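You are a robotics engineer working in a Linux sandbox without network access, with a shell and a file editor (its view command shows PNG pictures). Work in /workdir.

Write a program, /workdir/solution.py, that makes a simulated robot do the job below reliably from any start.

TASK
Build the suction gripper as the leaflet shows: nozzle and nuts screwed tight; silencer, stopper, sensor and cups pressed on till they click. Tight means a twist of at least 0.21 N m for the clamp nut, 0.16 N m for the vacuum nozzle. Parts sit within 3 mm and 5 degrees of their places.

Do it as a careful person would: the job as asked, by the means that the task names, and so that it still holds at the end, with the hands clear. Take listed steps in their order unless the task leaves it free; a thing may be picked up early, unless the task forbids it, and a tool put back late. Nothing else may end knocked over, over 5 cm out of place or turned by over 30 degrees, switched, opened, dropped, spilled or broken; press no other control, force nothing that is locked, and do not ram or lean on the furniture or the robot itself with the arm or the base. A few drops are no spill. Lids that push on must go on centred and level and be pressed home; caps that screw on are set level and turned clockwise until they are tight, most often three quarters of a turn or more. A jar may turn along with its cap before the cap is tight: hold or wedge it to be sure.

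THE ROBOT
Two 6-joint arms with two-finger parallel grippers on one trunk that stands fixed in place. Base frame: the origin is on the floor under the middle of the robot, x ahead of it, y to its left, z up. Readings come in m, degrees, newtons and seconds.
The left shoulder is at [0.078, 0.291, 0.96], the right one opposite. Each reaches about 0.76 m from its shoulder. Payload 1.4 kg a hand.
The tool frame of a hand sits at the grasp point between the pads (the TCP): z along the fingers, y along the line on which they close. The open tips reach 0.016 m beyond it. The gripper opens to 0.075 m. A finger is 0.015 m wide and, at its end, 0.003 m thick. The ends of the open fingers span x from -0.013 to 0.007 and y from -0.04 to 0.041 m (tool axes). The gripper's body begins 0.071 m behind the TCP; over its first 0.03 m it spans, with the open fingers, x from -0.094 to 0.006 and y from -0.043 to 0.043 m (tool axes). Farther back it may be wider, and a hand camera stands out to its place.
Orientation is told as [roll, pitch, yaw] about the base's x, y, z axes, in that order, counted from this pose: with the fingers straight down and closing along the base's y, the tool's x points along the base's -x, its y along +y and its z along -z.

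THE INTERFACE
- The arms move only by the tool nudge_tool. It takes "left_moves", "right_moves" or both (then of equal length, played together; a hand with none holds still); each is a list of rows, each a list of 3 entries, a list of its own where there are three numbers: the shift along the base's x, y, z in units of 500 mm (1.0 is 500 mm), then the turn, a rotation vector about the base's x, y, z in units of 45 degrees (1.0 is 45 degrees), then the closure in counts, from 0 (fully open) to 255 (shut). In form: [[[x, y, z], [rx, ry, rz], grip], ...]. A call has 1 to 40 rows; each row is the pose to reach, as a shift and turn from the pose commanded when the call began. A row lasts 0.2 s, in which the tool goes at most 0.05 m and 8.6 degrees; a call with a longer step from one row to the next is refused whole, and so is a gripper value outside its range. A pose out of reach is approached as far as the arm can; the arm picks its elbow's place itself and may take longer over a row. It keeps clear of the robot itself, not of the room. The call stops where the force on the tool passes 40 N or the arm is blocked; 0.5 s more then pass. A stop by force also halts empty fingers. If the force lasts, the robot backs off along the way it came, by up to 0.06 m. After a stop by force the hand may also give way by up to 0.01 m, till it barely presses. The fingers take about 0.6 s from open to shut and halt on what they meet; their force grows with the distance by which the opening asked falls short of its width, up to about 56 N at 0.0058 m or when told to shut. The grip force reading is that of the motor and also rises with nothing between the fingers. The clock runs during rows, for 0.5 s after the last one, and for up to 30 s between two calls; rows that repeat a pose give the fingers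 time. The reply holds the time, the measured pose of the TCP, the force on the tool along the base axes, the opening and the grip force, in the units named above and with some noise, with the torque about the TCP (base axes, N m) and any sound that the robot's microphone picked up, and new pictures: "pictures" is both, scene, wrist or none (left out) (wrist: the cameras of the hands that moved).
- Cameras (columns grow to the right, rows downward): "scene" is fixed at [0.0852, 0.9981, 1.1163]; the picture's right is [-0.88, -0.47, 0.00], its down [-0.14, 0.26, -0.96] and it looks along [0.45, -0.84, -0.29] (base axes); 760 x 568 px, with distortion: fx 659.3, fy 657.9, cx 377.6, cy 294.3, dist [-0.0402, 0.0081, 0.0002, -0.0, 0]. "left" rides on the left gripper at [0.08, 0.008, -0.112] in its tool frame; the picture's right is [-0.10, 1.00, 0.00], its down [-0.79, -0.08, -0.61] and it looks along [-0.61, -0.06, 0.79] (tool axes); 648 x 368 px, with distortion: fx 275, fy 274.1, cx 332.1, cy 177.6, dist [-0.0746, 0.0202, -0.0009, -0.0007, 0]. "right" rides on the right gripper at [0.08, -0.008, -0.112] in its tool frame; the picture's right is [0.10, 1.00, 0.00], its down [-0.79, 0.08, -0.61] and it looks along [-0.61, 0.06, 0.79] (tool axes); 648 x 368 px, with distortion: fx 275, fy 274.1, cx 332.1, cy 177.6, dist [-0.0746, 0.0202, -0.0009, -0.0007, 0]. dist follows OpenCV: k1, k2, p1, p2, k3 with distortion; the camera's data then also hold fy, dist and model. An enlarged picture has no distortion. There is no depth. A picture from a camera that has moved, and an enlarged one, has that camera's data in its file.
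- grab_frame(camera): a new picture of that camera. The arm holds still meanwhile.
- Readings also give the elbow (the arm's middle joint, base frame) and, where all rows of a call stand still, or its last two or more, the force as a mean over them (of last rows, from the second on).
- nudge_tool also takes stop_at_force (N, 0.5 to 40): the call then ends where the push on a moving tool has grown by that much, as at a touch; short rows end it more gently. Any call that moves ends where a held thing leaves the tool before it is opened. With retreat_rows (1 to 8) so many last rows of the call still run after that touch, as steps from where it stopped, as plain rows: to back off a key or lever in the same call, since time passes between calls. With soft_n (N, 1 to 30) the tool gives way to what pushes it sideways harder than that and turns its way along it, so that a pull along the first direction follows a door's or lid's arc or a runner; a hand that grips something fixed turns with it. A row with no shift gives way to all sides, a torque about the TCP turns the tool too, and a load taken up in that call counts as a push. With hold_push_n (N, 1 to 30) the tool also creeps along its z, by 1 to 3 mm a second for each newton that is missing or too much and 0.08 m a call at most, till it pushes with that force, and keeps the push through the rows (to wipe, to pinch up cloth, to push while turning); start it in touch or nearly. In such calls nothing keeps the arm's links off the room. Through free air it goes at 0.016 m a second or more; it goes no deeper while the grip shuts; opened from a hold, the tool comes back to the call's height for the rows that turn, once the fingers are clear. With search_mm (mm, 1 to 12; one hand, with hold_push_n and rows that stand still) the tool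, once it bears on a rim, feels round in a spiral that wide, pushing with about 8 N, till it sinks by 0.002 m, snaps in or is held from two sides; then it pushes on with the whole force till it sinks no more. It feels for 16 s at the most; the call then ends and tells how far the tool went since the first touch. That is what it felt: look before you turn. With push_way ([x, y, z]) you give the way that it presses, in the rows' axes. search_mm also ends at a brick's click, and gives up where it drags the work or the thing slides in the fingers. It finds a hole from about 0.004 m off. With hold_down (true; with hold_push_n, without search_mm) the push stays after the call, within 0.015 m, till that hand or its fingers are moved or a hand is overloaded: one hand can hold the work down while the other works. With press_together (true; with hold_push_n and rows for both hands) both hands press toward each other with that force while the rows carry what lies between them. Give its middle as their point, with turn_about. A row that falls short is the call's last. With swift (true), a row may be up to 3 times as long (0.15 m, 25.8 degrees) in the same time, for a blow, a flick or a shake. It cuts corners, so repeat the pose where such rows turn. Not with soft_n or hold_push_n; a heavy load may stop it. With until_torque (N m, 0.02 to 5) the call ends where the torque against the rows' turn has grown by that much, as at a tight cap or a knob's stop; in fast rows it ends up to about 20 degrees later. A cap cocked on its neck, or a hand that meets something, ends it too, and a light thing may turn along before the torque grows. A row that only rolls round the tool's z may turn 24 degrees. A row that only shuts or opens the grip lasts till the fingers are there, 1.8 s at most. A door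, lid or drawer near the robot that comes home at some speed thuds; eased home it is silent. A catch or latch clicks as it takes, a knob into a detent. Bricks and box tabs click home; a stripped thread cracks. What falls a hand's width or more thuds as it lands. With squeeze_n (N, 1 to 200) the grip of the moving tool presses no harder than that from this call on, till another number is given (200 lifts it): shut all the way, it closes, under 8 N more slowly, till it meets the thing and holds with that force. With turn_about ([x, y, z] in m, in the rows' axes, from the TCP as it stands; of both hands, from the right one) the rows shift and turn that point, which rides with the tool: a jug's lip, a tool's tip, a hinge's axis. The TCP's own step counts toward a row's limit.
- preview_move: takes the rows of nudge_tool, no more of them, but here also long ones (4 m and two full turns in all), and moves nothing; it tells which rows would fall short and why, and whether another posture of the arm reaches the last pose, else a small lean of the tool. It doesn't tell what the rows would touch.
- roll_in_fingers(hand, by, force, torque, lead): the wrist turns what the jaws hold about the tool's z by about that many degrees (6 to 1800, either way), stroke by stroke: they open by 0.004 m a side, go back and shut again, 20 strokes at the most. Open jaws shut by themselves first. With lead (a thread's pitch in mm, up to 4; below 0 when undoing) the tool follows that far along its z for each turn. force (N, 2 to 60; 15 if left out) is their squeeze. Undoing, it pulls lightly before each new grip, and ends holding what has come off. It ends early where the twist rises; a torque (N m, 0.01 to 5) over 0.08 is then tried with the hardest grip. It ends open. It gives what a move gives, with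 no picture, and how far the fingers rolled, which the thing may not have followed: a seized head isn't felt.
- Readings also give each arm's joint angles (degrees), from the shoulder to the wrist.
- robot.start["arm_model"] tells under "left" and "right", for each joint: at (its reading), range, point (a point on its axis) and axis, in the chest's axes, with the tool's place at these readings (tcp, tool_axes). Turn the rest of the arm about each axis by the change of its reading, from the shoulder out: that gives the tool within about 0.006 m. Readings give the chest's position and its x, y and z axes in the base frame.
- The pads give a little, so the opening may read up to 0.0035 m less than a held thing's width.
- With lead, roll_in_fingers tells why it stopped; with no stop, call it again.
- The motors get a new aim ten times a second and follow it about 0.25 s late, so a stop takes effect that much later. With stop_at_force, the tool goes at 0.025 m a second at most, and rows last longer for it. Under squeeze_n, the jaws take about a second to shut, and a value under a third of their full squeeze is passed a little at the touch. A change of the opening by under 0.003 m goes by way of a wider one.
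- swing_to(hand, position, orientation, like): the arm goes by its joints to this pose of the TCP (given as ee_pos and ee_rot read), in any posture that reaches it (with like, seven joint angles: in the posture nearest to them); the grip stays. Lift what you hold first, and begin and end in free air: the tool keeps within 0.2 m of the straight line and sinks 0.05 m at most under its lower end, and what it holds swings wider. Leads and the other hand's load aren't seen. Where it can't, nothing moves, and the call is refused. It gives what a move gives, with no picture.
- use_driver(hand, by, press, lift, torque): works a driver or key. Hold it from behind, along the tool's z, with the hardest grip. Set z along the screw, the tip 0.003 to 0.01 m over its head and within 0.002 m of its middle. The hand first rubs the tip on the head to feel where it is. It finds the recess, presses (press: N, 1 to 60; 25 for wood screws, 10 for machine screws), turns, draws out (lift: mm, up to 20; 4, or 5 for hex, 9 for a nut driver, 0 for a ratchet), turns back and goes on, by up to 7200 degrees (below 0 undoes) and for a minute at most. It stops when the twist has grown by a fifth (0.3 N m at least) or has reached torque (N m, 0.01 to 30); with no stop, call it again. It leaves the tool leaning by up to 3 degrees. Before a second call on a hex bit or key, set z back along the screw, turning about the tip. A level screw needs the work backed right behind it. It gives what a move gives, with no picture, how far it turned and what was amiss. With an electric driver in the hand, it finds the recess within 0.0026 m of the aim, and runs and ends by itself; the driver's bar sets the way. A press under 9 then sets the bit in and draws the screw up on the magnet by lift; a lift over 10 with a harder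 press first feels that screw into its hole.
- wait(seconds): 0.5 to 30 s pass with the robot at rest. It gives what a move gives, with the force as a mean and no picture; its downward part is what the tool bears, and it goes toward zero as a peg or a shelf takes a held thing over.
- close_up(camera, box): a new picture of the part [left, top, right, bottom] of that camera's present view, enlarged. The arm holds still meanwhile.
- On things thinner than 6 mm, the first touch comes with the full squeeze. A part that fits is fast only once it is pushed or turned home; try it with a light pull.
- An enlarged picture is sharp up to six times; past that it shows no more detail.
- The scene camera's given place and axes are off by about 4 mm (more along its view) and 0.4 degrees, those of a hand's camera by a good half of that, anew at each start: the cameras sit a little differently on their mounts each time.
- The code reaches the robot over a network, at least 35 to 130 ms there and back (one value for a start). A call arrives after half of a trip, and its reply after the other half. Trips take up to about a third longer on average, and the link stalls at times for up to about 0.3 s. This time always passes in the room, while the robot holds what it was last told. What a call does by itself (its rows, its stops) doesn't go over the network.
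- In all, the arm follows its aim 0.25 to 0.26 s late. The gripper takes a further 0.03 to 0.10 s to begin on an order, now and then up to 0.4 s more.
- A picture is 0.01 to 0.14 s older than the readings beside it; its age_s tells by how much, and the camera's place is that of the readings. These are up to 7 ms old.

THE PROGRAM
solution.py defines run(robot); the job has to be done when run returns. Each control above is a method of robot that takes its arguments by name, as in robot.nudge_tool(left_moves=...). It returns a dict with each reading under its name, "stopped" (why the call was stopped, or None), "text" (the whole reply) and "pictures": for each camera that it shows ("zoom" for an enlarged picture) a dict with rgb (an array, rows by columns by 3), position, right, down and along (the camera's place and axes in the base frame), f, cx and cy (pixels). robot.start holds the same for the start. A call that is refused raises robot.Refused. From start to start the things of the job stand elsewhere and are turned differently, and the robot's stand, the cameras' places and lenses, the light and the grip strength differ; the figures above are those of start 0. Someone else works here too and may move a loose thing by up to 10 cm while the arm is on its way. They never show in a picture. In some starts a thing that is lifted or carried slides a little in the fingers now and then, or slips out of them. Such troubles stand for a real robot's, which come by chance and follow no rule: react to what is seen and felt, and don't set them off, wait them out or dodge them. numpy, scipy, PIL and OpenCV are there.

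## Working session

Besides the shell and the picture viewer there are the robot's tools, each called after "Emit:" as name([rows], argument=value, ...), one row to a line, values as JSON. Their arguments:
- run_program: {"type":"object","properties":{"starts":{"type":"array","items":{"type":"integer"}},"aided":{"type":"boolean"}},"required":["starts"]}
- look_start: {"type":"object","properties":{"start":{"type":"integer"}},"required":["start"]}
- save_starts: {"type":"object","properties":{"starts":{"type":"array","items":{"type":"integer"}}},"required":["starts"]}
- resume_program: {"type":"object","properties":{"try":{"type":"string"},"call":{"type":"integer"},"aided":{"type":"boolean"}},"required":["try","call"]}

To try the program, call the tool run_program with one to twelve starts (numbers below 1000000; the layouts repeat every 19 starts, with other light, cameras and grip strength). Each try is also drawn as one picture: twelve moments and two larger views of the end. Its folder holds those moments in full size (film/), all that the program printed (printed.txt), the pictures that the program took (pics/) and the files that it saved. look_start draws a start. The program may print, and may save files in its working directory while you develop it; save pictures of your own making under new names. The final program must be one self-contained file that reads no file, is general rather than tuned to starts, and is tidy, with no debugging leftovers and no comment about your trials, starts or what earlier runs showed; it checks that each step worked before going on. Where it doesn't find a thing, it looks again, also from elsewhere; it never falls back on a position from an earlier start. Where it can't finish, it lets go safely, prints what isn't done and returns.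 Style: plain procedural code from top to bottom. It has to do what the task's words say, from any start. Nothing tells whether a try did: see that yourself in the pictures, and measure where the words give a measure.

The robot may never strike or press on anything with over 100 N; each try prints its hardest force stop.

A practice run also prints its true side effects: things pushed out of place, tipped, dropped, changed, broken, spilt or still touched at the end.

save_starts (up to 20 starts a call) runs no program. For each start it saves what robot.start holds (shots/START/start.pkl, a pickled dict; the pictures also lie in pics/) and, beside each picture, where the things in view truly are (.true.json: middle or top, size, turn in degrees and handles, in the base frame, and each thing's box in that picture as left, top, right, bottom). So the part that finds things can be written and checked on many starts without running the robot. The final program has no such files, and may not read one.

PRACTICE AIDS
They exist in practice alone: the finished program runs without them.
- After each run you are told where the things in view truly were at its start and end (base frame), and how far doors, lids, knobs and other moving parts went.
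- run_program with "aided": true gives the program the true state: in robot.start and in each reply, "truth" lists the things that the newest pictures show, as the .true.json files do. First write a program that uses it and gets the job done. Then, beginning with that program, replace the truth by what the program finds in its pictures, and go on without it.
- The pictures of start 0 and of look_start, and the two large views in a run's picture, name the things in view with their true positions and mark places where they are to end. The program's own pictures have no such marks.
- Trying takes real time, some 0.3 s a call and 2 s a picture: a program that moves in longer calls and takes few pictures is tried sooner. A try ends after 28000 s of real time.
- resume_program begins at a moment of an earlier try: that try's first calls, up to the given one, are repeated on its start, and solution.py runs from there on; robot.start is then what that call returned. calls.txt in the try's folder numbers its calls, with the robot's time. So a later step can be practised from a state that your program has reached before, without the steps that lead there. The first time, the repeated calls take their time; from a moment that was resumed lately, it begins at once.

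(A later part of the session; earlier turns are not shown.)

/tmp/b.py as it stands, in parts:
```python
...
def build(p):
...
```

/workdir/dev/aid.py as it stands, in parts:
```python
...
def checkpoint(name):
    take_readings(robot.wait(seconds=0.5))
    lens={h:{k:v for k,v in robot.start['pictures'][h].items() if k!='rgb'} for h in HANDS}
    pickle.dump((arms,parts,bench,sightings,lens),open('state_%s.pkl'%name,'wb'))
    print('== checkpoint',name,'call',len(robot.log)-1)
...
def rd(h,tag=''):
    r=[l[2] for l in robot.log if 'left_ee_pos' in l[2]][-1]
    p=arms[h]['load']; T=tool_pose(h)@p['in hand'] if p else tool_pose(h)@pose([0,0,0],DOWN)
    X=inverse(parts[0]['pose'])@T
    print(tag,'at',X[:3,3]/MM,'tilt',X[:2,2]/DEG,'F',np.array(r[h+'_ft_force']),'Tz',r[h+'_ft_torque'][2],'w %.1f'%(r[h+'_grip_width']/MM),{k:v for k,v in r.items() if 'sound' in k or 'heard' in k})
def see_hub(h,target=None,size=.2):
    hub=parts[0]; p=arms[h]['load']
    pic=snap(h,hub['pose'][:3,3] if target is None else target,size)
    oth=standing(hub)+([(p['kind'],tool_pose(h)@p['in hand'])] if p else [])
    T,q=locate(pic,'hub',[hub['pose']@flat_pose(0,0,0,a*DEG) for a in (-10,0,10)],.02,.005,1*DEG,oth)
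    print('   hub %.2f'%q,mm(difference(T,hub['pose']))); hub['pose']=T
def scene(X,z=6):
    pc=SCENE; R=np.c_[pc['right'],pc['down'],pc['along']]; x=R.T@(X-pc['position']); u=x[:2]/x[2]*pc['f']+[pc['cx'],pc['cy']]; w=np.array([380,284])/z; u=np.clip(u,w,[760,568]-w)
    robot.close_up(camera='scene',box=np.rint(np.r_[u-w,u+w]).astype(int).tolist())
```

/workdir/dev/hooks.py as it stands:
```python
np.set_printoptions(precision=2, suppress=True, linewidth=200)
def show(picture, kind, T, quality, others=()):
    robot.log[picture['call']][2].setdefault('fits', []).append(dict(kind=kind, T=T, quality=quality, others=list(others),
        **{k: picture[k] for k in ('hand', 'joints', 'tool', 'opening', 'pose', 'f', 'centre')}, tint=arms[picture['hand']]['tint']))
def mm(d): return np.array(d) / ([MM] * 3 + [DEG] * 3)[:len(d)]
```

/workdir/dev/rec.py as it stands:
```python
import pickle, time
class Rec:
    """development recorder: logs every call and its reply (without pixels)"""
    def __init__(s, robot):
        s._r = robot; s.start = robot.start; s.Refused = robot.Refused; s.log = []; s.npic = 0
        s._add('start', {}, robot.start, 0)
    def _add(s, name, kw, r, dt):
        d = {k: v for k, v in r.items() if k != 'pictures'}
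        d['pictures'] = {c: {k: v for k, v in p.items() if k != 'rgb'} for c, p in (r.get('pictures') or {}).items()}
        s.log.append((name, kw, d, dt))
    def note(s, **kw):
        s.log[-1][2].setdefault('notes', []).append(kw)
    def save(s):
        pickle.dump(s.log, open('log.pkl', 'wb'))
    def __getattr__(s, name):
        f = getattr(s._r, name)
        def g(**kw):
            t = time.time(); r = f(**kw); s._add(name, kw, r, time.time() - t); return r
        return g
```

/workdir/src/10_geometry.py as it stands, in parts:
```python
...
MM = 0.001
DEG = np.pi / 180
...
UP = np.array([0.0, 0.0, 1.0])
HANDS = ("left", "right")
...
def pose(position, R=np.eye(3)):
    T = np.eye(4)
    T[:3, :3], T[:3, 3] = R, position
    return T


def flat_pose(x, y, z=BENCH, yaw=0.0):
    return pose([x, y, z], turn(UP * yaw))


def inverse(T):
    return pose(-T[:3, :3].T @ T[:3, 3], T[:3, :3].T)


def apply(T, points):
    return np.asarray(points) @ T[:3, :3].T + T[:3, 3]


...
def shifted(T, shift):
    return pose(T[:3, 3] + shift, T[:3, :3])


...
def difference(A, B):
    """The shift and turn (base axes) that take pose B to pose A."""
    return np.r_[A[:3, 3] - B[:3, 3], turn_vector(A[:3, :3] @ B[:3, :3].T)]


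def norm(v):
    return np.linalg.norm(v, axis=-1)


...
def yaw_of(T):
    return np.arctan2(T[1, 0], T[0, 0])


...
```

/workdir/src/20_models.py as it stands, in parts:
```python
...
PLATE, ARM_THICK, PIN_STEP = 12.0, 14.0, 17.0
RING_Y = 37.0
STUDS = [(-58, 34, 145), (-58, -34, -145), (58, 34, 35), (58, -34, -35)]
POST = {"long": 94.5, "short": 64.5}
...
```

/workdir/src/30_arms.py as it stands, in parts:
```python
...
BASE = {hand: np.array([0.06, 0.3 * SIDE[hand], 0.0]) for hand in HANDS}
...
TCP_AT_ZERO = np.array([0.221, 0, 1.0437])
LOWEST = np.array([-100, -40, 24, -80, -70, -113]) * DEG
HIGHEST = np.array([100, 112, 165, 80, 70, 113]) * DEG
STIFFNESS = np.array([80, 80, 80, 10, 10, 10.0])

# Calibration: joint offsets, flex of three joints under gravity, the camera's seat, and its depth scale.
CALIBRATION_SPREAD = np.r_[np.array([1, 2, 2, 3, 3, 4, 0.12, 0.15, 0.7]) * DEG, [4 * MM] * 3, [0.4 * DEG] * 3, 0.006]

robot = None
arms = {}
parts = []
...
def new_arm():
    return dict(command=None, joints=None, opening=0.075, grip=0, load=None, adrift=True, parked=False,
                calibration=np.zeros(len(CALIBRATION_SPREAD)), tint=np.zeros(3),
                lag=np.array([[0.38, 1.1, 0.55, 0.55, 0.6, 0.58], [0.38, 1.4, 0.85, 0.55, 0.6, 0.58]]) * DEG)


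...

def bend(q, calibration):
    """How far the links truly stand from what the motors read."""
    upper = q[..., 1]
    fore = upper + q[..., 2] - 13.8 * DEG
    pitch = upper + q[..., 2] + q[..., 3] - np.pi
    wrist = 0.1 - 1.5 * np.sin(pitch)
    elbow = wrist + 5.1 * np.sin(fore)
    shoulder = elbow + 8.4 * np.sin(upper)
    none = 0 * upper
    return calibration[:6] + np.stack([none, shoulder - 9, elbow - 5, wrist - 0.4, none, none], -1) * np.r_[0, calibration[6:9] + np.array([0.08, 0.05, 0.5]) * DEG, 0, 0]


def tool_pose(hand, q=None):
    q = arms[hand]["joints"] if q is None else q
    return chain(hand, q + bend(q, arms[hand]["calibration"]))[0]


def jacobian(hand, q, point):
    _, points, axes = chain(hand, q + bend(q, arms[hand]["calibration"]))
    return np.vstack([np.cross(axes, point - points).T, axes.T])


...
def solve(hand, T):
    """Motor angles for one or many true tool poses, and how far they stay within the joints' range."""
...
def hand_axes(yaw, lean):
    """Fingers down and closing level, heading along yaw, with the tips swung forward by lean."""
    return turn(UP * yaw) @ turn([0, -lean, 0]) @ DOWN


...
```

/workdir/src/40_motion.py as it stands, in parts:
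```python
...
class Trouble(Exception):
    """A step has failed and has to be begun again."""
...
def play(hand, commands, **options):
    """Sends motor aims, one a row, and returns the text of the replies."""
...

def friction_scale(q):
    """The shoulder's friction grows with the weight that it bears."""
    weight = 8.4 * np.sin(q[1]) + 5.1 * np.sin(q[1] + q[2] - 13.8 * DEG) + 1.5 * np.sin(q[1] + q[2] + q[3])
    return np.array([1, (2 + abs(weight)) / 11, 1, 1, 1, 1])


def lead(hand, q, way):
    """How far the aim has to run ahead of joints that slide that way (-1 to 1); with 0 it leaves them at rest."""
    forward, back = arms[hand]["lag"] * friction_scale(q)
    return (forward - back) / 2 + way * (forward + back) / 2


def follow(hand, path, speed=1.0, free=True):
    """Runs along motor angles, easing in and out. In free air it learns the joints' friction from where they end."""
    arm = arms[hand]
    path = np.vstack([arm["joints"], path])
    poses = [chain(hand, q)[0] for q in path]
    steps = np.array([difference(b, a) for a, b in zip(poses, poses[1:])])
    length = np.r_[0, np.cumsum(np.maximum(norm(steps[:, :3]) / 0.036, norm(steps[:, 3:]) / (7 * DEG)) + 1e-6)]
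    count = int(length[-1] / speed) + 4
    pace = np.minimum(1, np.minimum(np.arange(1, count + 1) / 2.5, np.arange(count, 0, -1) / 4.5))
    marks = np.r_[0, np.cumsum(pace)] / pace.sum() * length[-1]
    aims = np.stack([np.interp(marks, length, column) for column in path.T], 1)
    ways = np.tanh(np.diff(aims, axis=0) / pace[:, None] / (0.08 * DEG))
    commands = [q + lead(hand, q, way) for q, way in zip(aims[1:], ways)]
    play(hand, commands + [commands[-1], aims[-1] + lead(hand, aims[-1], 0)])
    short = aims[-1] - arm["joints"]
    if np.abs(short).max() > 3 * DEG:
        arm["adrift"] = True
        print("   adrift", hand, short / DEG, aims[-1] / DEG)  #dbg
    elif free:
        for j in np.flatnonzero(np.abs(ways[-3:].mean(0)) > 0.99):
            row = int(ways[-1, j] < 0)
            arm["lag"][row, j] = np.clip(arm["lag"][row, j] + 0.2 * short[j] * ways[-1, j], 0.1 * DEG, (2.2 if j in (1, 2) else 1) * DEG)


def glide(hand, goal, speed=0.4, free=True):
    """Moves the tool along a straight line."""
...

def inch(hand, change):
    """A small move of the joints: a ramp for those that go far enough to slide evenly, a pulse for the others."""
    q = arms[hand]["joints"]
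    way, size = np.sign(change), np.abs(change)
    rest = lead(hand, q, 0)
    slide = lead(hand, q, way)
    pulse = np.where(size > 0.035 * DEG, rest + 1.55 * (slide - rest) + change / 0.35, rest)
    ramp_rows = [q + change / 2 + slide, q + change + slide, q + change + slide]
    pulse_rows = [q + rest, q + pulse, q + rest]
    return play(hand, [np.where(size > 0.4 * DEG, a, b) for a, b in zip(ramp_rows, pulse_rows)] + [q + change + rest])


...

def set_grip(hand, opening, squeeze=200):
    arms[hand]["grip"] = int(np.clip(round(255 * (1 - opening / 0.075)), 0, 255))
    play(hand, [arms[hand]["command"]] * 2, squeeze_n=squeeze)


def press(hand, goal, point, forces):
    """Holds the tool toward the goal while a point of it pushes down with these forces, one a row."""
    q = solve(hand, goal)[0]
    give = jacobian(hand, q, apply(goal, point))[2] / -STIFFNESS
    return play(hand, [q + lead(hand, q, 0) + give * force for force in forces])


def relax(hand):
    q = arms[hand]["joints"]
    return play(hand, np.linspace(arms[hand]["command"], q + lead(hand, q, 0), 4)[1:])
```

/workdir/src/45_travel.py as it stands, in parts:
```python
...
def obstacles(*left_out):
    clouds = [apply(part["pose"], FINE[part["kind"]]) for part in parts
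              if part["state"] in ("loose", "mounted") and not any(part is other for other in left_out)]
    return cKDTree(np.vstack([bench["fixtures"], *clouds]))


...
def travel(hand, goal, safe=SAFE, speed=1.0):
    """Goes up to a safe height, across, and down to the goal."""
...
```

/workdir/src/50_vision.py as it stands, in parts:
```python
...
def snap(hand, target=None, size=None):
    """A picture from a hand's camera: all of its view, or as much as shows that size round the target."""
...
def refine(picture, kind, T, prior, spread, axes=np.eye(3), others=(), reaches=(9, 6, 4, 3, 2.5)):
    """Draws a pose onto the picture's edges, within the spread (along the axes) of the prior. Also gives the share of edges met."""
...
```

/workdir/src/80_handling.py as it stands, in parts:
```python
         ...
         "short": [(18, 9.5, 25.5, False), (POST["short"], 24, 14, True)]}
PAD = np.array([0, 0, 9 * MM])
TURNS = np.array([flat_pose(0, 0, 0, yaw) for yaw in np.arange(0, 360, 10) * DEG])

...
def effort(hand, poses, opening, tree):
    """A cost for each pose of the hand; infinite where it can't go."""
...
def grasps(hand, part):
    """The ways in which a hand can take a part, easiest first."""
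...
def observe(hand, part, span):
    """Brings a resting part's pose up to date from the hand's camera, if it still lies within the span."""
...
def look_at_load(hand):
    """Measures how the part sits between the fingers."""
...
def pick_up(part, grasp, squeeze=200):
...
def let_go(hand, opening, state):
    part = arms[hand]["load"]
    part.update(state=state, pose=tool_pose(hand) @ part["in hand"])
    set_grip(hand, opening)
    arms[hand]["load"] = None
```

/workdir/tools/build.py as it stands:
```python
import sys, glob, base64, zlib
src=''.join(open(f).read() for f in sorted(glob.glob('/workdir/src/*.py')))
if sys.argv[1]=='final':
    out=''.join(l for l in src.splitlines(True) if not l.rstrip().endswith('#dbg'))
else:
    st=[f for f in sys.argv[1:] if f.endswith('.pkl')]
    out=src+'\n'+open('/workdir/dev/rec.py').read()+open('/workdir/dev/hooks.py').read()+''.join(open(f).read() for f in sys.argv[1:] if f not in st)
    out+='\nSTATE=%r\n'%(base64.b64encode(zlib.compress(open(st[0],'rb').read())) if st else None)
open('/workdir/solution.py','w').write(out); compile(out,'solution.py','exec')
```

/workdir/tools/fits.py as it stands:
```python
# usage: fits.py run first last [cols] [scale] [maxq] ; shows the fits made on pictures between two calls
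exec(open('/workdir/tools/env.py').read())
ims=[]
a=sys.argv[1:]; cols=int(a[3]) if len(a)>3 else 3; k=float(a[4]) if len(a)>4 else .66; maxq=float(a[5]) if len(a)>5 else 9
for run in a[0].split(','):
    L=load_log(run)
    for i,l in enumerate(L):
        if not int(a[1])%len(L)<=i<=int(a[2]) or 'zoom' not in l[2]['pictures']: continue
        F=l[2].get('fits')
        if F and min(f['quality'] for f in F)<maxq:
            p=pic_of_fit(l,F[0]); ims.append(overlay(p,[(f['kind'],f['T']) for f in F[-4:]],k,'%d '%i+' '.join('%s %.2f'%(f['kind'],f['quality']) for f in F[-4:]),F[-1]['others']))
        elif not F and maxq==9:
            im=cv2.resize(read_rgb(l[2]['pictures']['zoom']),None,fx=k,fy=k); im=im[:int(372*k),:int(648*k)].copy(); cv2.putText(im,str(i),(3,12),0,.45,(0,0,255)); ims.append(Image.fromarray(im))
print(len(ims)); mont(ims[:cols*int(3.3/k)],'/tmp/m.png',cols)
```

View /tmp/m.png

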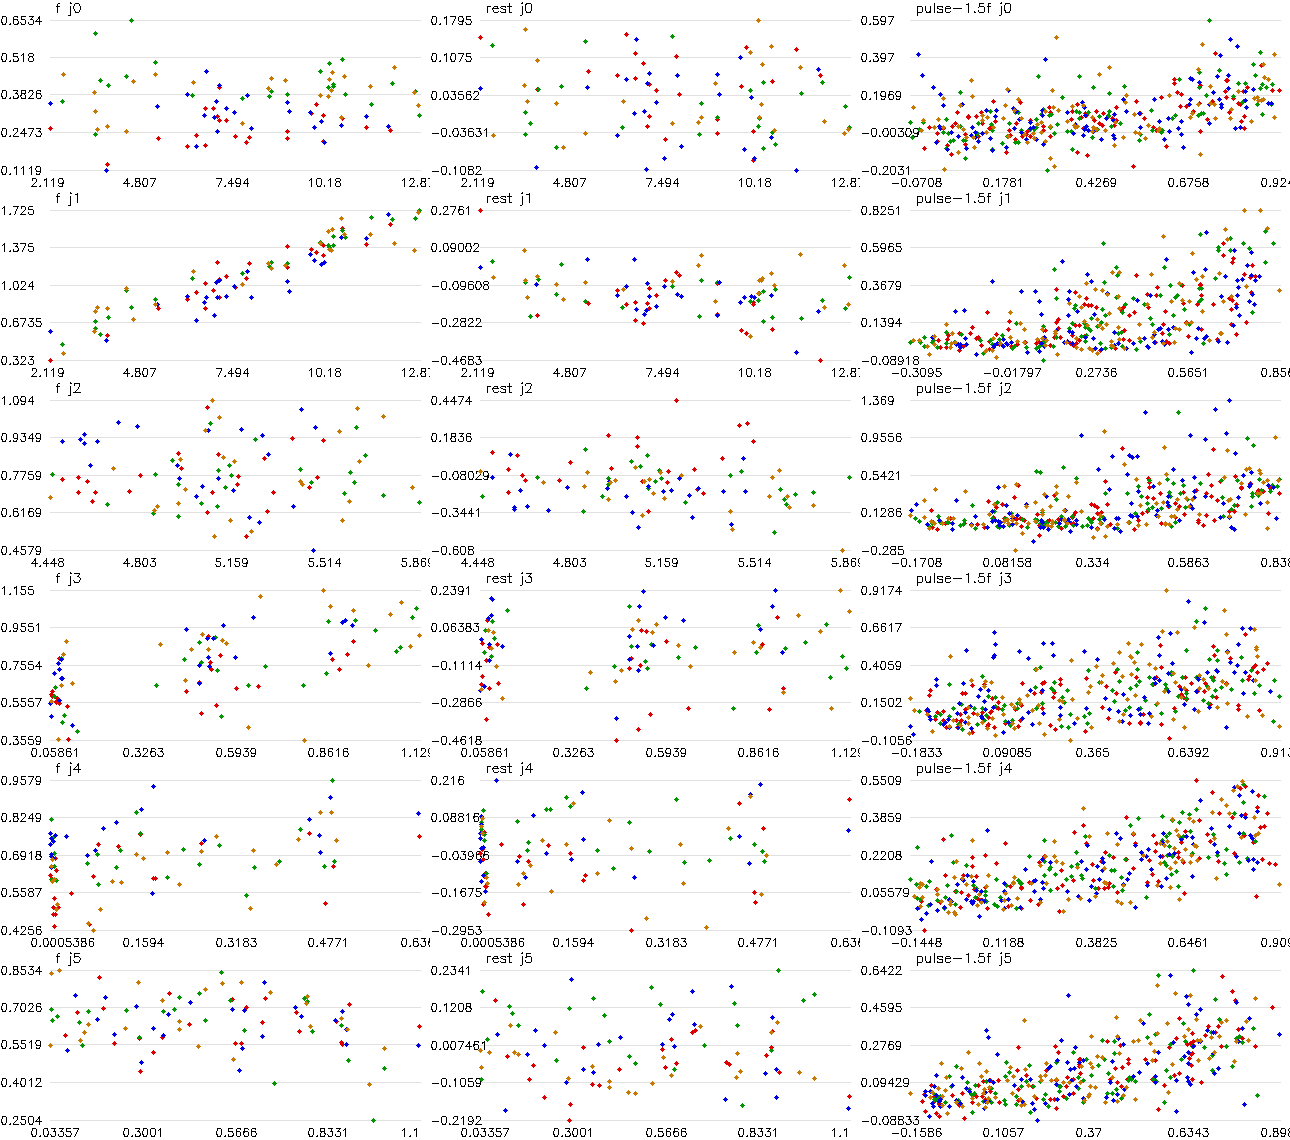

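```bash
cd /workdir && python3 - <<'E'
s=open('src/30_arms.py').read()
a=s.index('def bend(');b=s.index('def tool_pose')
s=s[:a]+'''def burden(q):
    """The torque (N m) that gravity puts on each joint."""
    wrist = 0.1 + 1.5 * np.sin(q[..., 1] + q[..., 2] + q[..., 3])
    elbow = wrist + 5.1 * np.sin(q[..., 1] + q[..., 2] - 13.8 * DEG)
    none = 0 * wrist
    return np.stack([none, elbow + 8.4 * np.sin(q[..., 1]), elbow, wrist, none, none], -1)


def bend(q, calibration):
    """How far the links truly stand from what the motors read."""
    flex = np.r_[0, calibration[6:9] + np.array([0.06, 0.03, 0.5]) * DEG, 0, 0]
    return calibration[:6] + (burden(q) - [0, 9, 5, 0.4, 0, 0]) * flex


'''+s[b:]
s=s.replace("""tint=np.zeros(3),
                lag=np.array([[0.38, 1.1, 0.55, 0.55, 0.6, 0.58], [0.38, 1.4, 0.85, 0.55, 0.6, 0.58]]) * DEG)""","tint=np.zeros(3), friction=np.ones((2, 6)))")
s=s.replace("STIFFNESS = np.array([80, 80, 80, 10, 10, 10.0])\n","""STIFFNESS = np.array([80, 80, 80, 10, 10, 10.0])
LAG = np.array([0.35, 0.3, 0.3, 0.55, 0.6, 0.58]) * DEG
LAG_PER_BURDEN = np.array([[0, 0.09, 0.06, 0.33, 0, 0], [0, 0.12, 0.115, 0.37, 0, 0]]) * DEG
""")
open('src/30_arms.py','w').write(s)
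s=open('src/40_motion.py').read()
a=s.index('def friction_scale(');b=s.index('def follow(')
s=s[:a]+'''def lead(hand, q, way):
    """How far the aim has to run ahead of joints that slide that way (-1 to 1); with 0 it leaves them at rest."""
    forward, back = arms[hand]["friction"] * (LAG + LAG_PER_BURDEN * np.abs(burden(q)))
    return (forward - back) / 2 + way * (forward + back) / 2


def bearing_down(hand, q, point):
    """How far the aim has to lie beyond the joints for each newton with which a point of the tool pushes down."""
    return jacobian(hand, q, apply(tool_pose(hand, q), point))[2] / -STIFFNESS


'''+s[b:]
s=s.replace('''arm["lag"][row, j] = np.clip(arm["lag"][row, j] + 0.2 * short[j] * ways[-1, j], 0.1 * DEG, (2.2 if j in (1, 2) else 1) * DEG)''','''arm["friction"][row, j] = np.clip(arm["friction"][row, j] + 0.15 * short[j] / DEG * ways[-1, j], 0.5, 1.7)''')
s=s.replace("def follow(hand, path, speed=1.0, free=True):","def follow(hand, path, speed=1.0, free=True, push=0.0):")
s=s.replace("""    commands = [q + lead(hand, q, way) for q, way in zip(aims[1:], ways)]
    play(hand, commands + [commands[-1], aims[-1] + lead(hand, aims[-1], 0)])
""","""    rows = list(zip(aims[1:], ways)) + [(aims[-1], ways[-1]), (aims[-1], 0)]
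    play(hand, [q + lead(hand, q, way) + (push and push * bearing_down(hand, q, PAD)) for q, way in rows])
""")
a=s.index('def inch(');b=s.index('def set_grip')
s=s[:a]+'''def inch(hand, change, boost):
    """A small move of the joints: a ramp for those that go far enough to slide evenly, a pulse for the others."""
    q = arms[hand]["joints"]
    way, size = np.sign(change), np.abs(change)
    rest = lead(hand, q, 0)
    slide = lead(hand, q, way) + way * boost / 2
    pulse = rest + 1.5 * (slide - rest) + change / 0.45
    ramp_rows = [q + change / 2 + slide, q + change + slide, q + change + slide]
    pulse_rows = [q + rest, q + pulse, q + rest]
    play(hand, [np.where(size > 0.4 * DEG, a, b) for a, b in zip(ramp_rows, pulse_rows)] + [q + change + rest])
    return arms[hand]["joints"] - q


def correction(hand, goal, point, tolerance):
    """The least change of the joints that brings a point of the tool to where the goal has it, and the miss in tolerances."""
    T = tool_pose(hand)
    miss = np.r_[apply(goal, point) - apply(T, point), difference(goal, T)[3:]] / tolerance
    J = jacobian(hand, arms[hand]["joints"], apply(T, point)) / tolerance[:, None]
    ease = np.array([0.2, 0.3, 0.3, 1.2, 1.2, 1.2]) * DEG * max(1, norm(miss) / 2)
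    used = np.ones(6)
    for _ in range(3):
        change = np.linalg.solve((J * used).T @ (J * used) + np.diag(ease ** -2), (J * used).T @ miss)
        used = np.abs(change) > np.array([0.1, 0.1, 0.15, 0.03, 0.03, 0.12]) * DEG
    return change * used, max(norm(miss[:2]), np.abs(miss[2:]).max())


def settle(hand, goal, point, across=0.4 * MM, height=1.2 * MM, tilt=0.8 * DEG):
    """Works the tool to the goal against the joints' stiction, each joint pushed harder or softer by how it answered."""
    tolerance, boost = np.array([across, across, height, tilt, tilt, tilt]), np.zeros(6)
    for attempt in range(16):
        change, miss = correction(hand, goal, point, tolerance)
        if miss < 1 + attempt / 8:
            robot.note(settle=(attempt, miss, across))  #dbg
            return
        boost += np.clip((change - inch(hand, change, boost)) * np.sign(change), -0.3 * DEG, 0.15 * DEG)
    arms[hand]["adrift"] = True
    raise Trouble("the %s arm does not come to its place" % hand)


'''+s[b:]
s=s.replace("""    give = jacobian(hand, q, apply(goal, point))[2] / -STIFFNESS
    return play(hand, [q + lead(hand, q, 0) + give * force for force in forces])""","""    return play(hand, [q + lead(hand, q, 0) + force * bearing_down(hand, q, point) for force in forces])""")
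open('src/40_motion.py','w').write(s)
s=open('src/80_handling.py').read().replace("PAD = np.array([0, 0, 9 * MM])\n",""); open('src/80_handling.py','w').write(s)
s=open('src/30_arms.py').read().replace("LOWEST =","PAD = np.array([0, 0, 9 * MM])\nLOWEST ="); open('src/30_arms.py','w').write(s)
E
cat > dev/e1.py <<'E'
def extra(): return [t for t in robot.log[-1][2]['text'].split('chest axes')[1].split('\n')[1:] if t]
def experiment(resumed):
    global SCENE; SCENE=robot.grab_frame(camera='scene')['pictures']['scene']
    for h in HANDS: arms[h]['friction']=np.ones((2,6))
    h='right'; part=arms[h]['load']; a=arms[h]
    head=np.arctan2(*(parts[0]['pose'][:3,3]-BASE[h])[1::-1])
    z=18.5
    def at(ang,z): return solve(h,pose(apply(parts[0]['pose'],[0,0,(z+11)*MM]),hand_axes(head+ang*DEG,0))@pose(-PAD))[0]
    cur=0
    for k in range(12):
        set_grip(h,.036)
        follow(h,[at(x,z) for x in np.linspace(cur,100,20)]); see_hub(h)
        set_grip(h,0,10); out=[]
        for x in range(100,-100,-50):
            follow(h,[at(v,z) for v in np.linspace(x,x-50,6)[1:]],1,False,3)
            X=inverse(parts[0]['pose'])@tool_pose(h)@pose(PAD)
            out.append('%.2f/%.1f/%.2f%s'%((a['joints']-at(x-50,z))[5]/DEG,X[2,3]/MM-11,robot.log[-1][2][h+'_ft_torque'][2],extra() or ''))
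        print(k,*out); cur=-100
        part['in hand']=inverse(tool_pose(h))@parts[0]['pose']@pose([0,0,z*MM])
        pic=snap(h,apply(tool_pose(h),PAD),.06); T=tool_pose(h)@part['in hand']
        T,q=refine(pic,'nozzle',T,T,[.0003,.0003,.003,.005,.005,.1],reaches=(12,8,5,3,2.5)); show(pic,'nozzle',T,q)
        z=(inverse(parts[0]['pose'])@T)[2,3]/MM; print('   z %.1f %.2f'%(z,q))
        if k%3==2: scene(parts[0]['pose'][:3,3]); checkpoint('s%d'%k)
E
python3 tools/build.py dev/aid.py dev/e1.py runs/010_start3/state_on.pkl; grep -n -B1 -A1 wait runs/010_start3/calls.txt | tail -12
```

```text
40-40 91.0 s close_up
41:41 93.2 s wait
42:42 94.3 s wait
43-43 94.3 s grab_frame
--
77-77 141.7 s close_up
78:78 143.2 s wait
79-79 145.0 s nudge_tool
--
86-86 154.0 s nudge_tool
87:87 155.1 s wait
88-88 185.3 s roll_in_fingers
```

Emit:
resume_program(try="010_start3", call=87)

```text
start 3: the program ran to its end; ended at 373 s after 93 calls; force stops 0; side effects: grip ejector is still touched; picture: runs/012_start3/film.png
truly, at the start (base frame, m): hub plate middle [0.437, -0.034, 0.759], turned -110.0 degrees; long arm middle [0.608, 0.114, 0.76], turned 106.0 degrees; long arm middle [0.509, 0.321, 0.76], turned 13.0 degrees; short arm middle [0.464, 0.203, 0.76], turned 58.0 degrees; short arm middle [0.3, 0.316, 0.76], turned 15.0 degrees; clamp nut middle [0.295, 0.18, 0.747], turned 59.0 degrees; suction cup middle [0.467, -0.421, 0.753], turned 137.0 degrees; clamp nut middle [0.467, -0.197, 0.747], turned 173.0 degrees; suction cup middle [0.604, -0.548, 0.753], turned -129.0 degrees; clamp nut middle [0.264, -0.155, 0.747], turned -110.0 degrees; suction cup middle [0.604, -0.102, 0.753], turned -79.0 degrees; clamp nut middle [0.283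, 0.033, 0.747], turned 98.0 degrees; suction cup middle [0.33, -0.317, 0.753], turned -104.0 degrees; vacuum nozzle middle [0.268, -0.3, 0.757], turned 86.0 degrees; silencer middle [0.631, -0.285, 0.752], turned 147.0 degrees; sheet sensor middle [0.575, -0.012, 0.769], turned -79.0 degrees
truly, at the end (base frame, m): hub plate middle [0.436, -0.036, 0.759], turned -110.0 degrees; long arm middle [0.608, 0.114, 0.76], turned 106.0 degrees; long arm middle [0.509, 0.321, 0.76], turned 13.0 degrees; short arm middle [0.464, 0.203, 0.76], turned 58.0 degrees; short arm middle [0.3, 0.316, 0.76], turned 15.0 degrees; clamp nut middle [0.295, 0.18, 0.747], turned 59.0 degrees; suction cup middle [0.467, -0.421, 0.753], turned 137.0 degrees; clamp nut middle [0.467, -0.197, 0.747], turned 173.0 degrees; suction cup middle [0.604, -0.548, 0.753], turned -129.0 degrees; clamp nut middle [0.264, -0.155, 0.747], turned -110.0 degrees; suction cup middle [0.604, -0.102, 0.753], turned -79.0 degrees; clamp nut middle [0.283, 0.033, 0.747], turned 98.0 degrees; suction cup middle [0.33, -0.317, 0.753], turned -104.0 degrees; vacuum nozzle middle [0.434, -0.042, 0.769], turned 141.0 degrees; sheet sensor middle [0.575, -0.012, 0.769], turned -79.0 degrees; leaflet middle [0.777, 0.006, 0.873], turned -94.0 degrees
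   hub 0.77 [ 0.93  1.32  0.9  -0.1   0.04  0.28]
0 0.56/15.1/0.07 0.80/14.9/0.09 0.79/14.3/0.06 0.69/13.6/0.07
   z 17.8 0.57
   hub 0.78 [-0.3  -0.14 -0.17  0.03  0.05  0.  ]
1 0.77/16.2/0.06 0.71/15.7/0.11 0.62/15.5/0.07 0.48/14.9/0.07
   z 17.6 0.54
   hub 0.79 [ 0.45 -0.38  0.02 -0.03 -0.03  0.02]
2 0.61/15.6/0.04 0.63/14.9/0.06 0.65/14.7/0.04 0.43/14.2/0.08
   z 16.2 0.56
== checkpoint s2 call 34
   hub 0.80 [-0.18  0.14  0.03  0.06  0.   -0.  ]
3 0.74/14.1/0.07 0.74/13.9/0.09 0.76/13.3/0.07 0.44/13.2/0.05
   z 15.3 0.55
   hub 0.79 [-0.06 -0.48  0.04 -0.03  0.01 -0.02]
4 0.67/13.9/0.03 0.62/13.3/0.00 0.58/13.1/0.08 0.79/12.8/0.11
   z 14.1 0.59
   hub 0.81 [-0.11 -0.02 -0.07 -0.08 -0.03  0.03]
5 0.65/12.2/0.01 0.68/11.8/0.06 0.73/11.4/0.07 0.60/10.9/0.09
   z 13.5 0.57
== checkpoint s5 call 66
   hub 0.80 [-0.    0.    0.27  0.11  0.04 -0.06]
6 0.73/11.4/0.07 0.72/10.7/0.09 0.52/10.4/0.07 0.48/10.1/0.05
   z 12.3 0.58
   hub 0.80 [-0.54 -0.08 -0.22 -0.04  0.03 -0.01]
7 1.05/11.5/0.13 1.52/10.3/0.22 1.10/9.7/0.14 1.28/10.0/0.23
   z 11.1 0.66
   hub 0.80 [-0.28  0.06  0.1   0.    0.07 -0.24]
Traceback (most recent call last):
  File "solution.py", line 1076, in run
    experiment(begin(r))
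    ~~~~~~~~~~^^^^^^^^^^
  File "solution.py", line 1109, in experiment
    follow(h,[at(v,z) for v in np.linspace(x,x-50,6)[1:]],1,False,3)
    ~~~~~~^^^^^^^^^^^^^^^^^^^^^^^^^^^^^^^^^^^^^^^^^^^^^^^^^^^^^^^^^^
  File "solution.py", line 410, in follow
    play(hand, [q + lead(hand, q, way) + (push and push * bearing_down(hand, q, PAD)) for q, way in rows])
    ~~~~^^^^^^^^^^^^^^^^^^^^^^^^^^^^^^^^^^^^^^^^^^^^^^^^^^^^^^^^^^^^^^^^^^^^^^^^^^^^^^^^^^^^^^^^^^^^^^^^^^
  File "solution.py", line 373, in play
    raise Trouble("the %s arm was stopped: %s" % (hand, reply["stopped"]))
<run_path>.Trouble: the right arm was stopped: stopped in row 13 (right hand): the held thing left the tool; the commanded pose is now the measured one
```

```bash
cd /workdir && cat >> dev/aid.py <<'E'
def extra(): return [t for t in robot.log[-1][2]['text'].split('chest axes')[1].split('\n')[1:] if t]
E
cat > dev/e1.py <<'E'
def experiment(resumed):
    global SCENE; SCENE=robot.grab_frame(camera='scene')['pictures']['scene']
    h='right'; part=arms[h]['load']; a=arms[h]
    head=np.arctan2(*(parts[0]['pose'][:3,3]-BASE[h])[1::-1])
    z=14
    def at(ang,z): return solve(h,pose(apply(parts[0]['pose'],[0,0,(z+12)*MM]),hand_axes(head+ang*DEG,0))@pose(-PAD))[0]
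    cur=-100
    for k,(sq,step,push,end) in enumerate([(10,100,0,-100),(200,10,0,-100),(200,3,20,40)]):
        set_grip(h,.036); z=max(z-1,12)
        follow(h,[at(x,z) for x in np.linspace(cur,100,20)]); see_hub(h)
        set_grip(h,0,sq); out=[]; n=0
        for x in range(100,end,-step):
            qs=[at(v,z) for v in np.linspace(x,x-step,3+step//7)[1:]]; way=np.sign(qs[-1]-qs[0])*[0,0,0,0,0,1]
            play(h,[q+lead(h,q,way)+push*bearing_down(h,q,PAD) for q in qs+qs[-1:]])
            lag=(a['joints']-qs[-1])[5]
            out.append('%d:%.2f/%.2f%s'%(x-step,lag*10,robot.log[-1][2][h+'_ft_torque'][2],extra() or '')); cur=x-step
            n+=lag>.02
            if k==1 and n>2: break
        print(k,*out); rd(h); relax(h); see_hub(h)
E
python3 tools/build.py dev/aid.py dev/e1.py runs/012_start3/state_s5.pkl; grep wait runs/012_start3/calls.txt
```

```text
41 93.2 s wait
42 94.3 s wait
78 143.2 s wait
87 155.1 s wait
88 156.2 s wait
121 229.4 s wait
153 305.2 s wait
```

Emit:
resume_program(try="012_start3", call=153)

```text
start 3: the program ran to its end; ended at 393 s after 57 calls; force stops 0; side effects: grip ejector is still touched; picture: runs/013_start3/film.png
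truly, at the start (base frame, m): hub plate middle [0.437, -0.034, 0.759], turned -110.0 degrees; long arm middle [0.608, 0.114, 0.76], turned 106.0 degrees; long arm middle [0.509, 0.321, 0.76], turned 13.0 degrees; short arm middle [0.464, 0.203, 0.76], turned 58.0 degrees; short arm middle [0.3, 0.316, 0.76], turned 15.0 degrees; clamp nut middle [0.295, 0.18, 0.747], turned 59.0 degrees; suction cup middle [0.467, -0.421, 0.753], turned 137.0 degrees; clamp nut middle [0.467, -0.197, 0.747], turned 173.0 degrees; suction cup middle [0.604, -0.548, 0.753], turned -129.0 degrees; clamp nut middle [0.264, -0.155, 0.747], turned -110.0 degrees; suction cup middle [0.604, -0.102, 0.753], turned -79.0 degrees; clamp nut middle [0.283, 0.033, 0.747], turned 98.0 degrees; suction cup middle [0.33, -0.317, 0.753], turned -104.0 degrees; vacuum nozzle middle [0.268, -0.3, 0.757], turned 86.0 degrees; silencer middle [0.631, -0.285, 0.752], turned 147.0 degrees; sheet sensor middle [0.575, -0.012, 0.769], turned -79.0 degrees
truly, at the end (base frame, m): hub plate middle [0.444, -0.027, 0.759], turned 161.0 degrees; long arm middle [0.608, 0.114, 0.76], turned 106.0 degrees; long arm middle [0.509, 0.321, 0.76], turned 13.0 degrees; short arm middle [0.464, 0.203, 0.76], turned 58.0 degrees; short arm middle [0.3, 0.316, 0.76], turned 15.0 degrees; clamp nut middle [0.295, 0.18, 0.747], turned 59.0 degrees; suction cup middle [0.467, -0.421, 0.753], turned 137.0 degrees; clamp nut middle [0.467, -0.197, 0.747], turned 173.0 degrees; suction cup middle [0.604, -0.548, 0.753], turned -129.0 degrees; clamp nut middle [0.264, -0.155, 0.747], turned -110.0 degrees; suction cup middle [0.604, -0.102, 0.753], turned -79.0 degrees; clamp nut middle [0.283, 0.033, 0.747], turned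 98.0 degrees; suction cup middle [0.33, -0.317, 0.753], turned -104.0 degrees; vacuum nozzle middle [0.438, -0.025, 0.769], turned 40.0 degrees; sheet sensor middle [0.576, -0.013, 0.769], turned -77.0 degrees; leaflet middle [0.777, 0.006, 0.873], turned -94.0 degrees
   hub 0.80 [-0.3  -0.17  0.11 -0.01  0.06 -0.07]
0 0:0.15/0.09 -100:0.14/0.07
 at [-3.14 -1.4  15.75] tilt [0.1  0.52] F [6.4 4.4 0.6] Tz 0.07 w 26.6 {}
   hub 0.85 [-0.63  2.54 -0.87  0.11 -0.08 -2.05]
   hub 0.81 [-0.13  0.35  0.87 -0.08  0.06  0.38]
1 90:0.15/0.16 80:0.14/0.11 70:0.15/0.11 60:0.11/0.12 50:0.18/0.16 40:0.21/0.19 30:0.21/0.17 20:0.15/0.17 10:0.19/0.17 0:0.15/0.19 -10:0.17/0.16 -20:0.28/0.24
 at [-3.48  0.47 15.15] tilt [ 0.12 -0.38] F [5.2 3.7 0.2] Tz 0.24 w 26.6 {}
   hub 0.11 [ 4.08  0.17 -0.38  0.34 -0.59 -9.9 ]
   hub 0.22 [ 3.38 -1.2  -1.08  0.76  0.96 11.16]
2 97:0.22/0.36 94:0.29/0.40 91:0.34/0.40 88:0.31/0.40 85:0.33/0.44 82:0.63/0.69 79:0.58/0.68 76:0.61/0.67 73:0.70/0.74 70:0.52/0.54 67:0.34/0.35 64:0.45/0.47 61:0.53/0.59 58:0.54/0.66 55:0.50/0.52 52:0.52/0.65 49:0.56/0.56 46:0.57/0.67 43:0.66/0.76 40:0.63/0.75
 at [-1.58 -7.69 11.73] tilt [-1.25 -0.27] F [-6.4 -3.9 19.8] Tz 0.75 w 26.3 {}
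   hub 0.14 [  4.42  -4.47  -0.99  -0.87   0.28 -11.25]
```

```bash
cd /workdir
cat > src/90_assembly.py <<'E'


# ---------------------------------------------------------------- the leaflet's steps

def step(kind, x, y, z, yaw, depth, host=0):
    """A part's seat (mm, degrees) on its host, the part of that step, and how far it goes on from the first touch."""
    return dict(kind=kind, seat=flat_pose(x * MM, y * MM, z * MM, yaw * DEG), depth=depth * MM, host=host, part=None)


ARM_KINDS = ("long", "long", "short", "short")
STEPS = ([step("hub", 0, 0, 0, 0, 0), step("nozzle", 0, 0, PLATE, 0, 11)]
         + [step(kind, x, y, PLATE, yaw, 26) for kind, (x, y, yaw) in zip(ARM_KINDS, STUDS)]
         + [step("nut", x, y, PLATE + ARM_THICK, 0, 12) for x, y, _ in STUDS]
         + [step("silencer", 0, 0, PLATE + 25.8, 0, 8.5), step("stopper", 0, RING_Y, 2, 0, 10), step("sensor", 0, -RING_Y, 2, 0, 10)]
         + [step("cup", POST[kind], 0, 30, 0, 10, host=2 + k) for k, kind in enumerate(ARM_KINDS)])


def seat_of(step):
    return STEPS[step["host"]]["part"]["pose"] @ step["seat"]


def approach(step, hand, hold, width, tree):
    """The easiest turn of a held part about its seat, and its cost."""
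    turns = TURNS[:1] if step["kind"] in POST else TURNS
    poses = seat_of(step) @ turns @ inverse(hold)
    cost = effort(hand, poses, width + 7 * MM, tree)
    cost[solve(hand, pose(UP * (step["depth"] + 0.015)) @ poses)[1] < 0] = np.inf
    return turns[cost.argmin()], cost.min()


def direct_grasp(step, part):
    """The best grasp that takes a part from where it lies right to its seat."""
    tree, found = obstacles(part), []
    for hand in HANDS:
        for grasp in grasps(hand, part):
            if grasp["rank"] == 0:
                grasp["cost"] += approach(step, hand, grasp["hold"], grasp["width"], tree)[1]
                found.append(grasp)
    return min((grasp for grasp in found if np.isfinite(grasp["cost"])), key=lambda grasp: grasp["cost"], default=None)
E
cat > dev/e1.py <<'E'
def rs(h,st,tag=''):
    r=[l[2] for l in robot.log if 'left_ee_pos' in l[2]][-1]
    X=inverse(seat_of(st))@tool_pose(h)@arms[h]['load']['in hand']
    print('  ',tag,X[:3,3]/MM,X[:2,2]/DEG,'yaw %.1f'%(yaw_of(X)/DEG),'Fz',r[h+'_ft_force'][2],'w %.1f'%(r[h+'_grip_width']/MM),{k:v for k,v in r.items() if not k.startswith(('left','right','chest')) and k not in ('stopped','text','t','pictures','notes')} or '')
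def trial(st,part,forces):
    g=direct_grasp(st,part); print('##',st['kind'],g and (g['hand'],g['lean'],g['cost']))
    if not g: return
    h=g['hand']; host=STEPS[st['host']]['part']
    try: pick_up(part,g)
    except Trouble as e: print(e); pick_up(part,g)
    look_at_load(h)
    tn,c=approach(st,h,part['in hand'],g['width'],obstacles(part))
    goal=lambda z:seat_of(st)@pose(UP*z)@tn@inverse(part['in hand'])
    d=st['depth']; pt=part['in hand'][:3,3]
    travel(h,goal(d+.02)); observe(h,host,.01); look_at_load(h)
    glide(h,goal(d+.004),.25); observe(h,host,.005); settle(h,goal(d+.003),pt); rs(h,st,'settled')
    for z in np.r_[np.arange(d-.003,-.002,-.006),-.003]:
        glide(h,goal(z),.2,False); rs(h,st,'%.0f'%(z/MM))
    last=0
    for f in forces:
        press(h,goal(0),pt,np.r_[np.linspace(last,f,3)[1:],f]); last=f; rs(h,st,'F%d'%f)
    relax(h); look_at_load(h); rs(h,st,'end')
    let_go(h,g['width']+.01,'mounted'); st['part']=part
    glide(h,shifted(tool_pose(h),UP*.04)); observe(h,part,.005); scene(seat_of(st)[:3,3])
def experiment(resumed):
    global SCENE; SCENE=robot.grab_frame(camera='scene')['pictures']['scene']
    h='right'; STEPS[0]['part']=parts[0]; STEPS[1]['part']=arms[h]['load']
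    let_go(h,.036,'mounted'); STEPS[1]['part']['pose']=seat_of(STEPS[1])@pose(UP*.002); STEPS[10]['seat'][2,3]+=.002
    P=lambda k,i=0:[p for p in parts if p['kind']==k][i]
    trial(STEPS[2],P('long',1),[4]); trial(STEPS[3],P('long',0),[4])
    trial(STEPS[6],P('nut',0),[3]); checkpoint('nut')
    F=[4,8,12,16,20,25,30]
    trial(STEPS[10],P('silencer'),F); trial(STEPS[12],P('sensor'),F); checkpoint('sens'); trial(STEPS[14],P('cup',3),F)
E
python3 tools/build.py dev/aid.py dev/e1.py runs/012_start3/state_s5.pkl
```

```text
(no output)
```

Emit:
resume_program(try="012_start3", call=153)

```text
start 3: the program ran to its end; ended at 469 s after 118 calls; force stops 0; side effects: none; picture: runs/014_start3/film.png
truly, at the start (base frame, m): hub plate middle [0.437, -0.034, 0.759], turned -110.0 degrees; long arm middle [0.608, 0.114, 0.76], turned 106.0 degrees; long arm middle [0.509, 0.321, 0.76], turned 13.0 degrees; short arm middle [0.464, 0.203, 0.76], turned 58.0 degrees; short arm middle [0.3, 0.316, 0.76], turned 15.0 degrees; clamp nut middle [0.295, 0.18, 0.747], turned 59.0 degrees; suction cup middle [0.467, -0.421, 0.753], turned 137.0 degrees; clamp nut middle [0.467, -0.197, 0.747], turned 173.0 degrees; suction cup middle [0.604, -0.548, 0.753], turned -129.0 degrees; clamp nut middle [0.264, -0.155, 0.747], turned -110.0 degrees; suction cup middle [0.604, -0.102, 0.753], turned -79.0 degrees; clamp nut middle [0.283, 0.033, 0.747], turned 98.0 degrees; suction cup middle [0.33, -0.317, 0.753], turned -104.0 degrees; vacuum nozzle middle [0.268, -0.3, 0.757], turned 86.0 degrees; silencer middle [0.631, -0.285, 0.752], turned 147.0 degrees; sheet sensor middle [0.575, -0.012, 0.769], turned -79.0 degrees
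truly, at the end (base frame, m): hub plate middle [0.437, -0.035, 0.759], turned -110.0 degrees; long arm middle [0.608, 0.114, 0.76], turned 106.0 degrees; long arm middle [0.509, 0.321, 0.76], turned 13.0 degrees; short arm middle [0.464, 0.203, 0.76], turned 58.0 degrees; short arm middle [0.3, 0.316, 0.76], turned 15.0 degrees; clamp nut middle [0.487, 0.002, 0.781], turned 28.0 degrees; suction cup middle [0.467, -0.421, 0.753], turned 137.0 degrees; clamp nut middle [0.467, -0.197, 0.747], turned 173.0 degrees; clamp nut middle [0.264, -0.155, 0.747], turned -110.0 degrees; suction cup middle [0.604, -0.102, 0.753], turned -79.0 degrees; clamp nut middle [0.283, 0.033, 0.747], turned 98.0 degrees; suction cup middle [0.33, -0.317, 0.753], turned -104.0 degrees; vacuum nozzle middle [0.435, -0.041, 0.77], turned 24.0 degrees; silencer middle [0.435, -0.041, 0.792], turned 160.0 degrees; sheet sensor middle [0.4, -0.028, 0.771], turned -100.0 degrees; blanking stopper middle [0.68, -0.342, 0.752], turned 146.0 degrees
25 [ 2.72 -2.6  -5.64] [-0.64  0.46] yaw -89.7 Fz 21.4 w 17.4 
   F30 [ 5.16 -4.62 -9.15] [-1.23  0.9 ] yaw -89.7 Fz 25.0 w 17.4 
   in hand 0.57 [ 0.04 -0.01 -0.12  0.01 -0.03 -0.01]
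   end [-0.94 -0.24 -1.58] [ 0.09 -0.05] yaw -89.8 Fz 2.9 w 17.4 
## sensor ('left', 28, np.float64(4.760718495366554))
   seen [-0.84 -7.62 -0.37  0.    0.    0.  ]
   seen [-0.63 -7.35 -0.37  0.    0.    0.  ]
   width 17.8 [ 0.15  0.56 -0.89  0.02 -0.25  0.16]
   in hand 0.40 [-0.4  -0.04  0.33 -0.    0.03  0.  ]
   in hand 0.61 [ 0.06  0.01 -0.2   0.   -0.18 -0.01]
   settled [-0.4   0.09 12.79] [0.13 0.25] yaw 10.1 Fz 0.1 w 17.8 
   7 [-0.66 -0.17  6.04] [0.05 0.11] yaw 10.1 Fz -1.2 w 17.8 
   1 [ 0.06 -0.1   1.35] [-0.04 -0.17] yaw 10.1 Fz -0.3 w 17.8 
   -3 [0.28 0.17 1.08] [-0.08 -0.21] yaw 10.1 Fz 1.2 w 17.8 
   F4 [-0.49 -0.48  0.61] [-0.02 -0.03] yaw 10.1 Fz 2.8 w 17.8 
   F8 [-0.62 -1.83 -0.87] [0.08 0.2 ] yaw 10.1 Fz 6.2 w 17.8 {'heard': 'snap'}
   F12 [-1.3  -2.69 -1.71] [0.12 0.43] yaw 10.1 Fz 10.7 w 17.8 
   F16 [-1.45 -4.14 -2.33] [0.28 0.64] yaw 10.1 Fz 15.4 w 17.8 
   F20 [-2.24 -5.13 -3.13] [0.33 0.91] yaw 10.1 Fz 18.1 w 17.8 
   F25 [-3.2  -8.49 -5.62] [0.58 1.48] yaw 10.0 Fz 23.3 w 17.8 
   F30 [ -4.5  -11.29 -10.58] [0.92 2.11] yaw 10.0 Fz 25.9 w 17.8 
   in hand 0.41 [ 1.54 -0.04 -1.08  0.04  0.98 -0.1 ]
   end [-0.75 -2.79  0.23] [0.33 0.98] yaw 10.2 Fz 2.9 w 17.8 
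== checkpoint sens call 118
Traceback (most recent call last):
  File "solution.py", line 1115, in run
    experiment(begin(r))
    ~~~~~~~~~~^^^^^^^^^^
  File "solution.py", line 1167, in experiment
    trial(STEPS[10],P('silencer'),F); trial(STEPS[12],P('sensor'),F); checkpoint('sens'); trial(STEPS[14],P('cup',3),F)
                                                                                          ~~~~~^^^^^^^^^^^^^^^^^^^^^^^^
  File "solution.py", line 1140, in trial
    g=direct_grasp(st,part); print('##',st['kind'],g and (g['hand'],g['lean'],g['cost']))
  File "solution.py", line 1051, in direct_grasp
    grasp["cost"] += approach(step, hand, grasp["hold"], grasp["width"], tree)[1]
                     ~~~~~~~~^^^^^^^^^^^^^^^^^^^^^^^^^^^^^^^^^^^^^^^^^^^^^^^^^
  File "solution.py", line 1039, in approach
    poses = seat_of(step) @ turns @ inverse(hold)
            ~~~~~~~^^^^^^
  File "solution.py", line 1033, in seat_of
    return STEPS[step["host"]]["part"]["pose"] @ step["seat"]
           ~~~~~~~~~~~~~~~~~~~~~~~~~~~^^^^^^^^
TypeError: 'NoneType' object is not subscriptable
```

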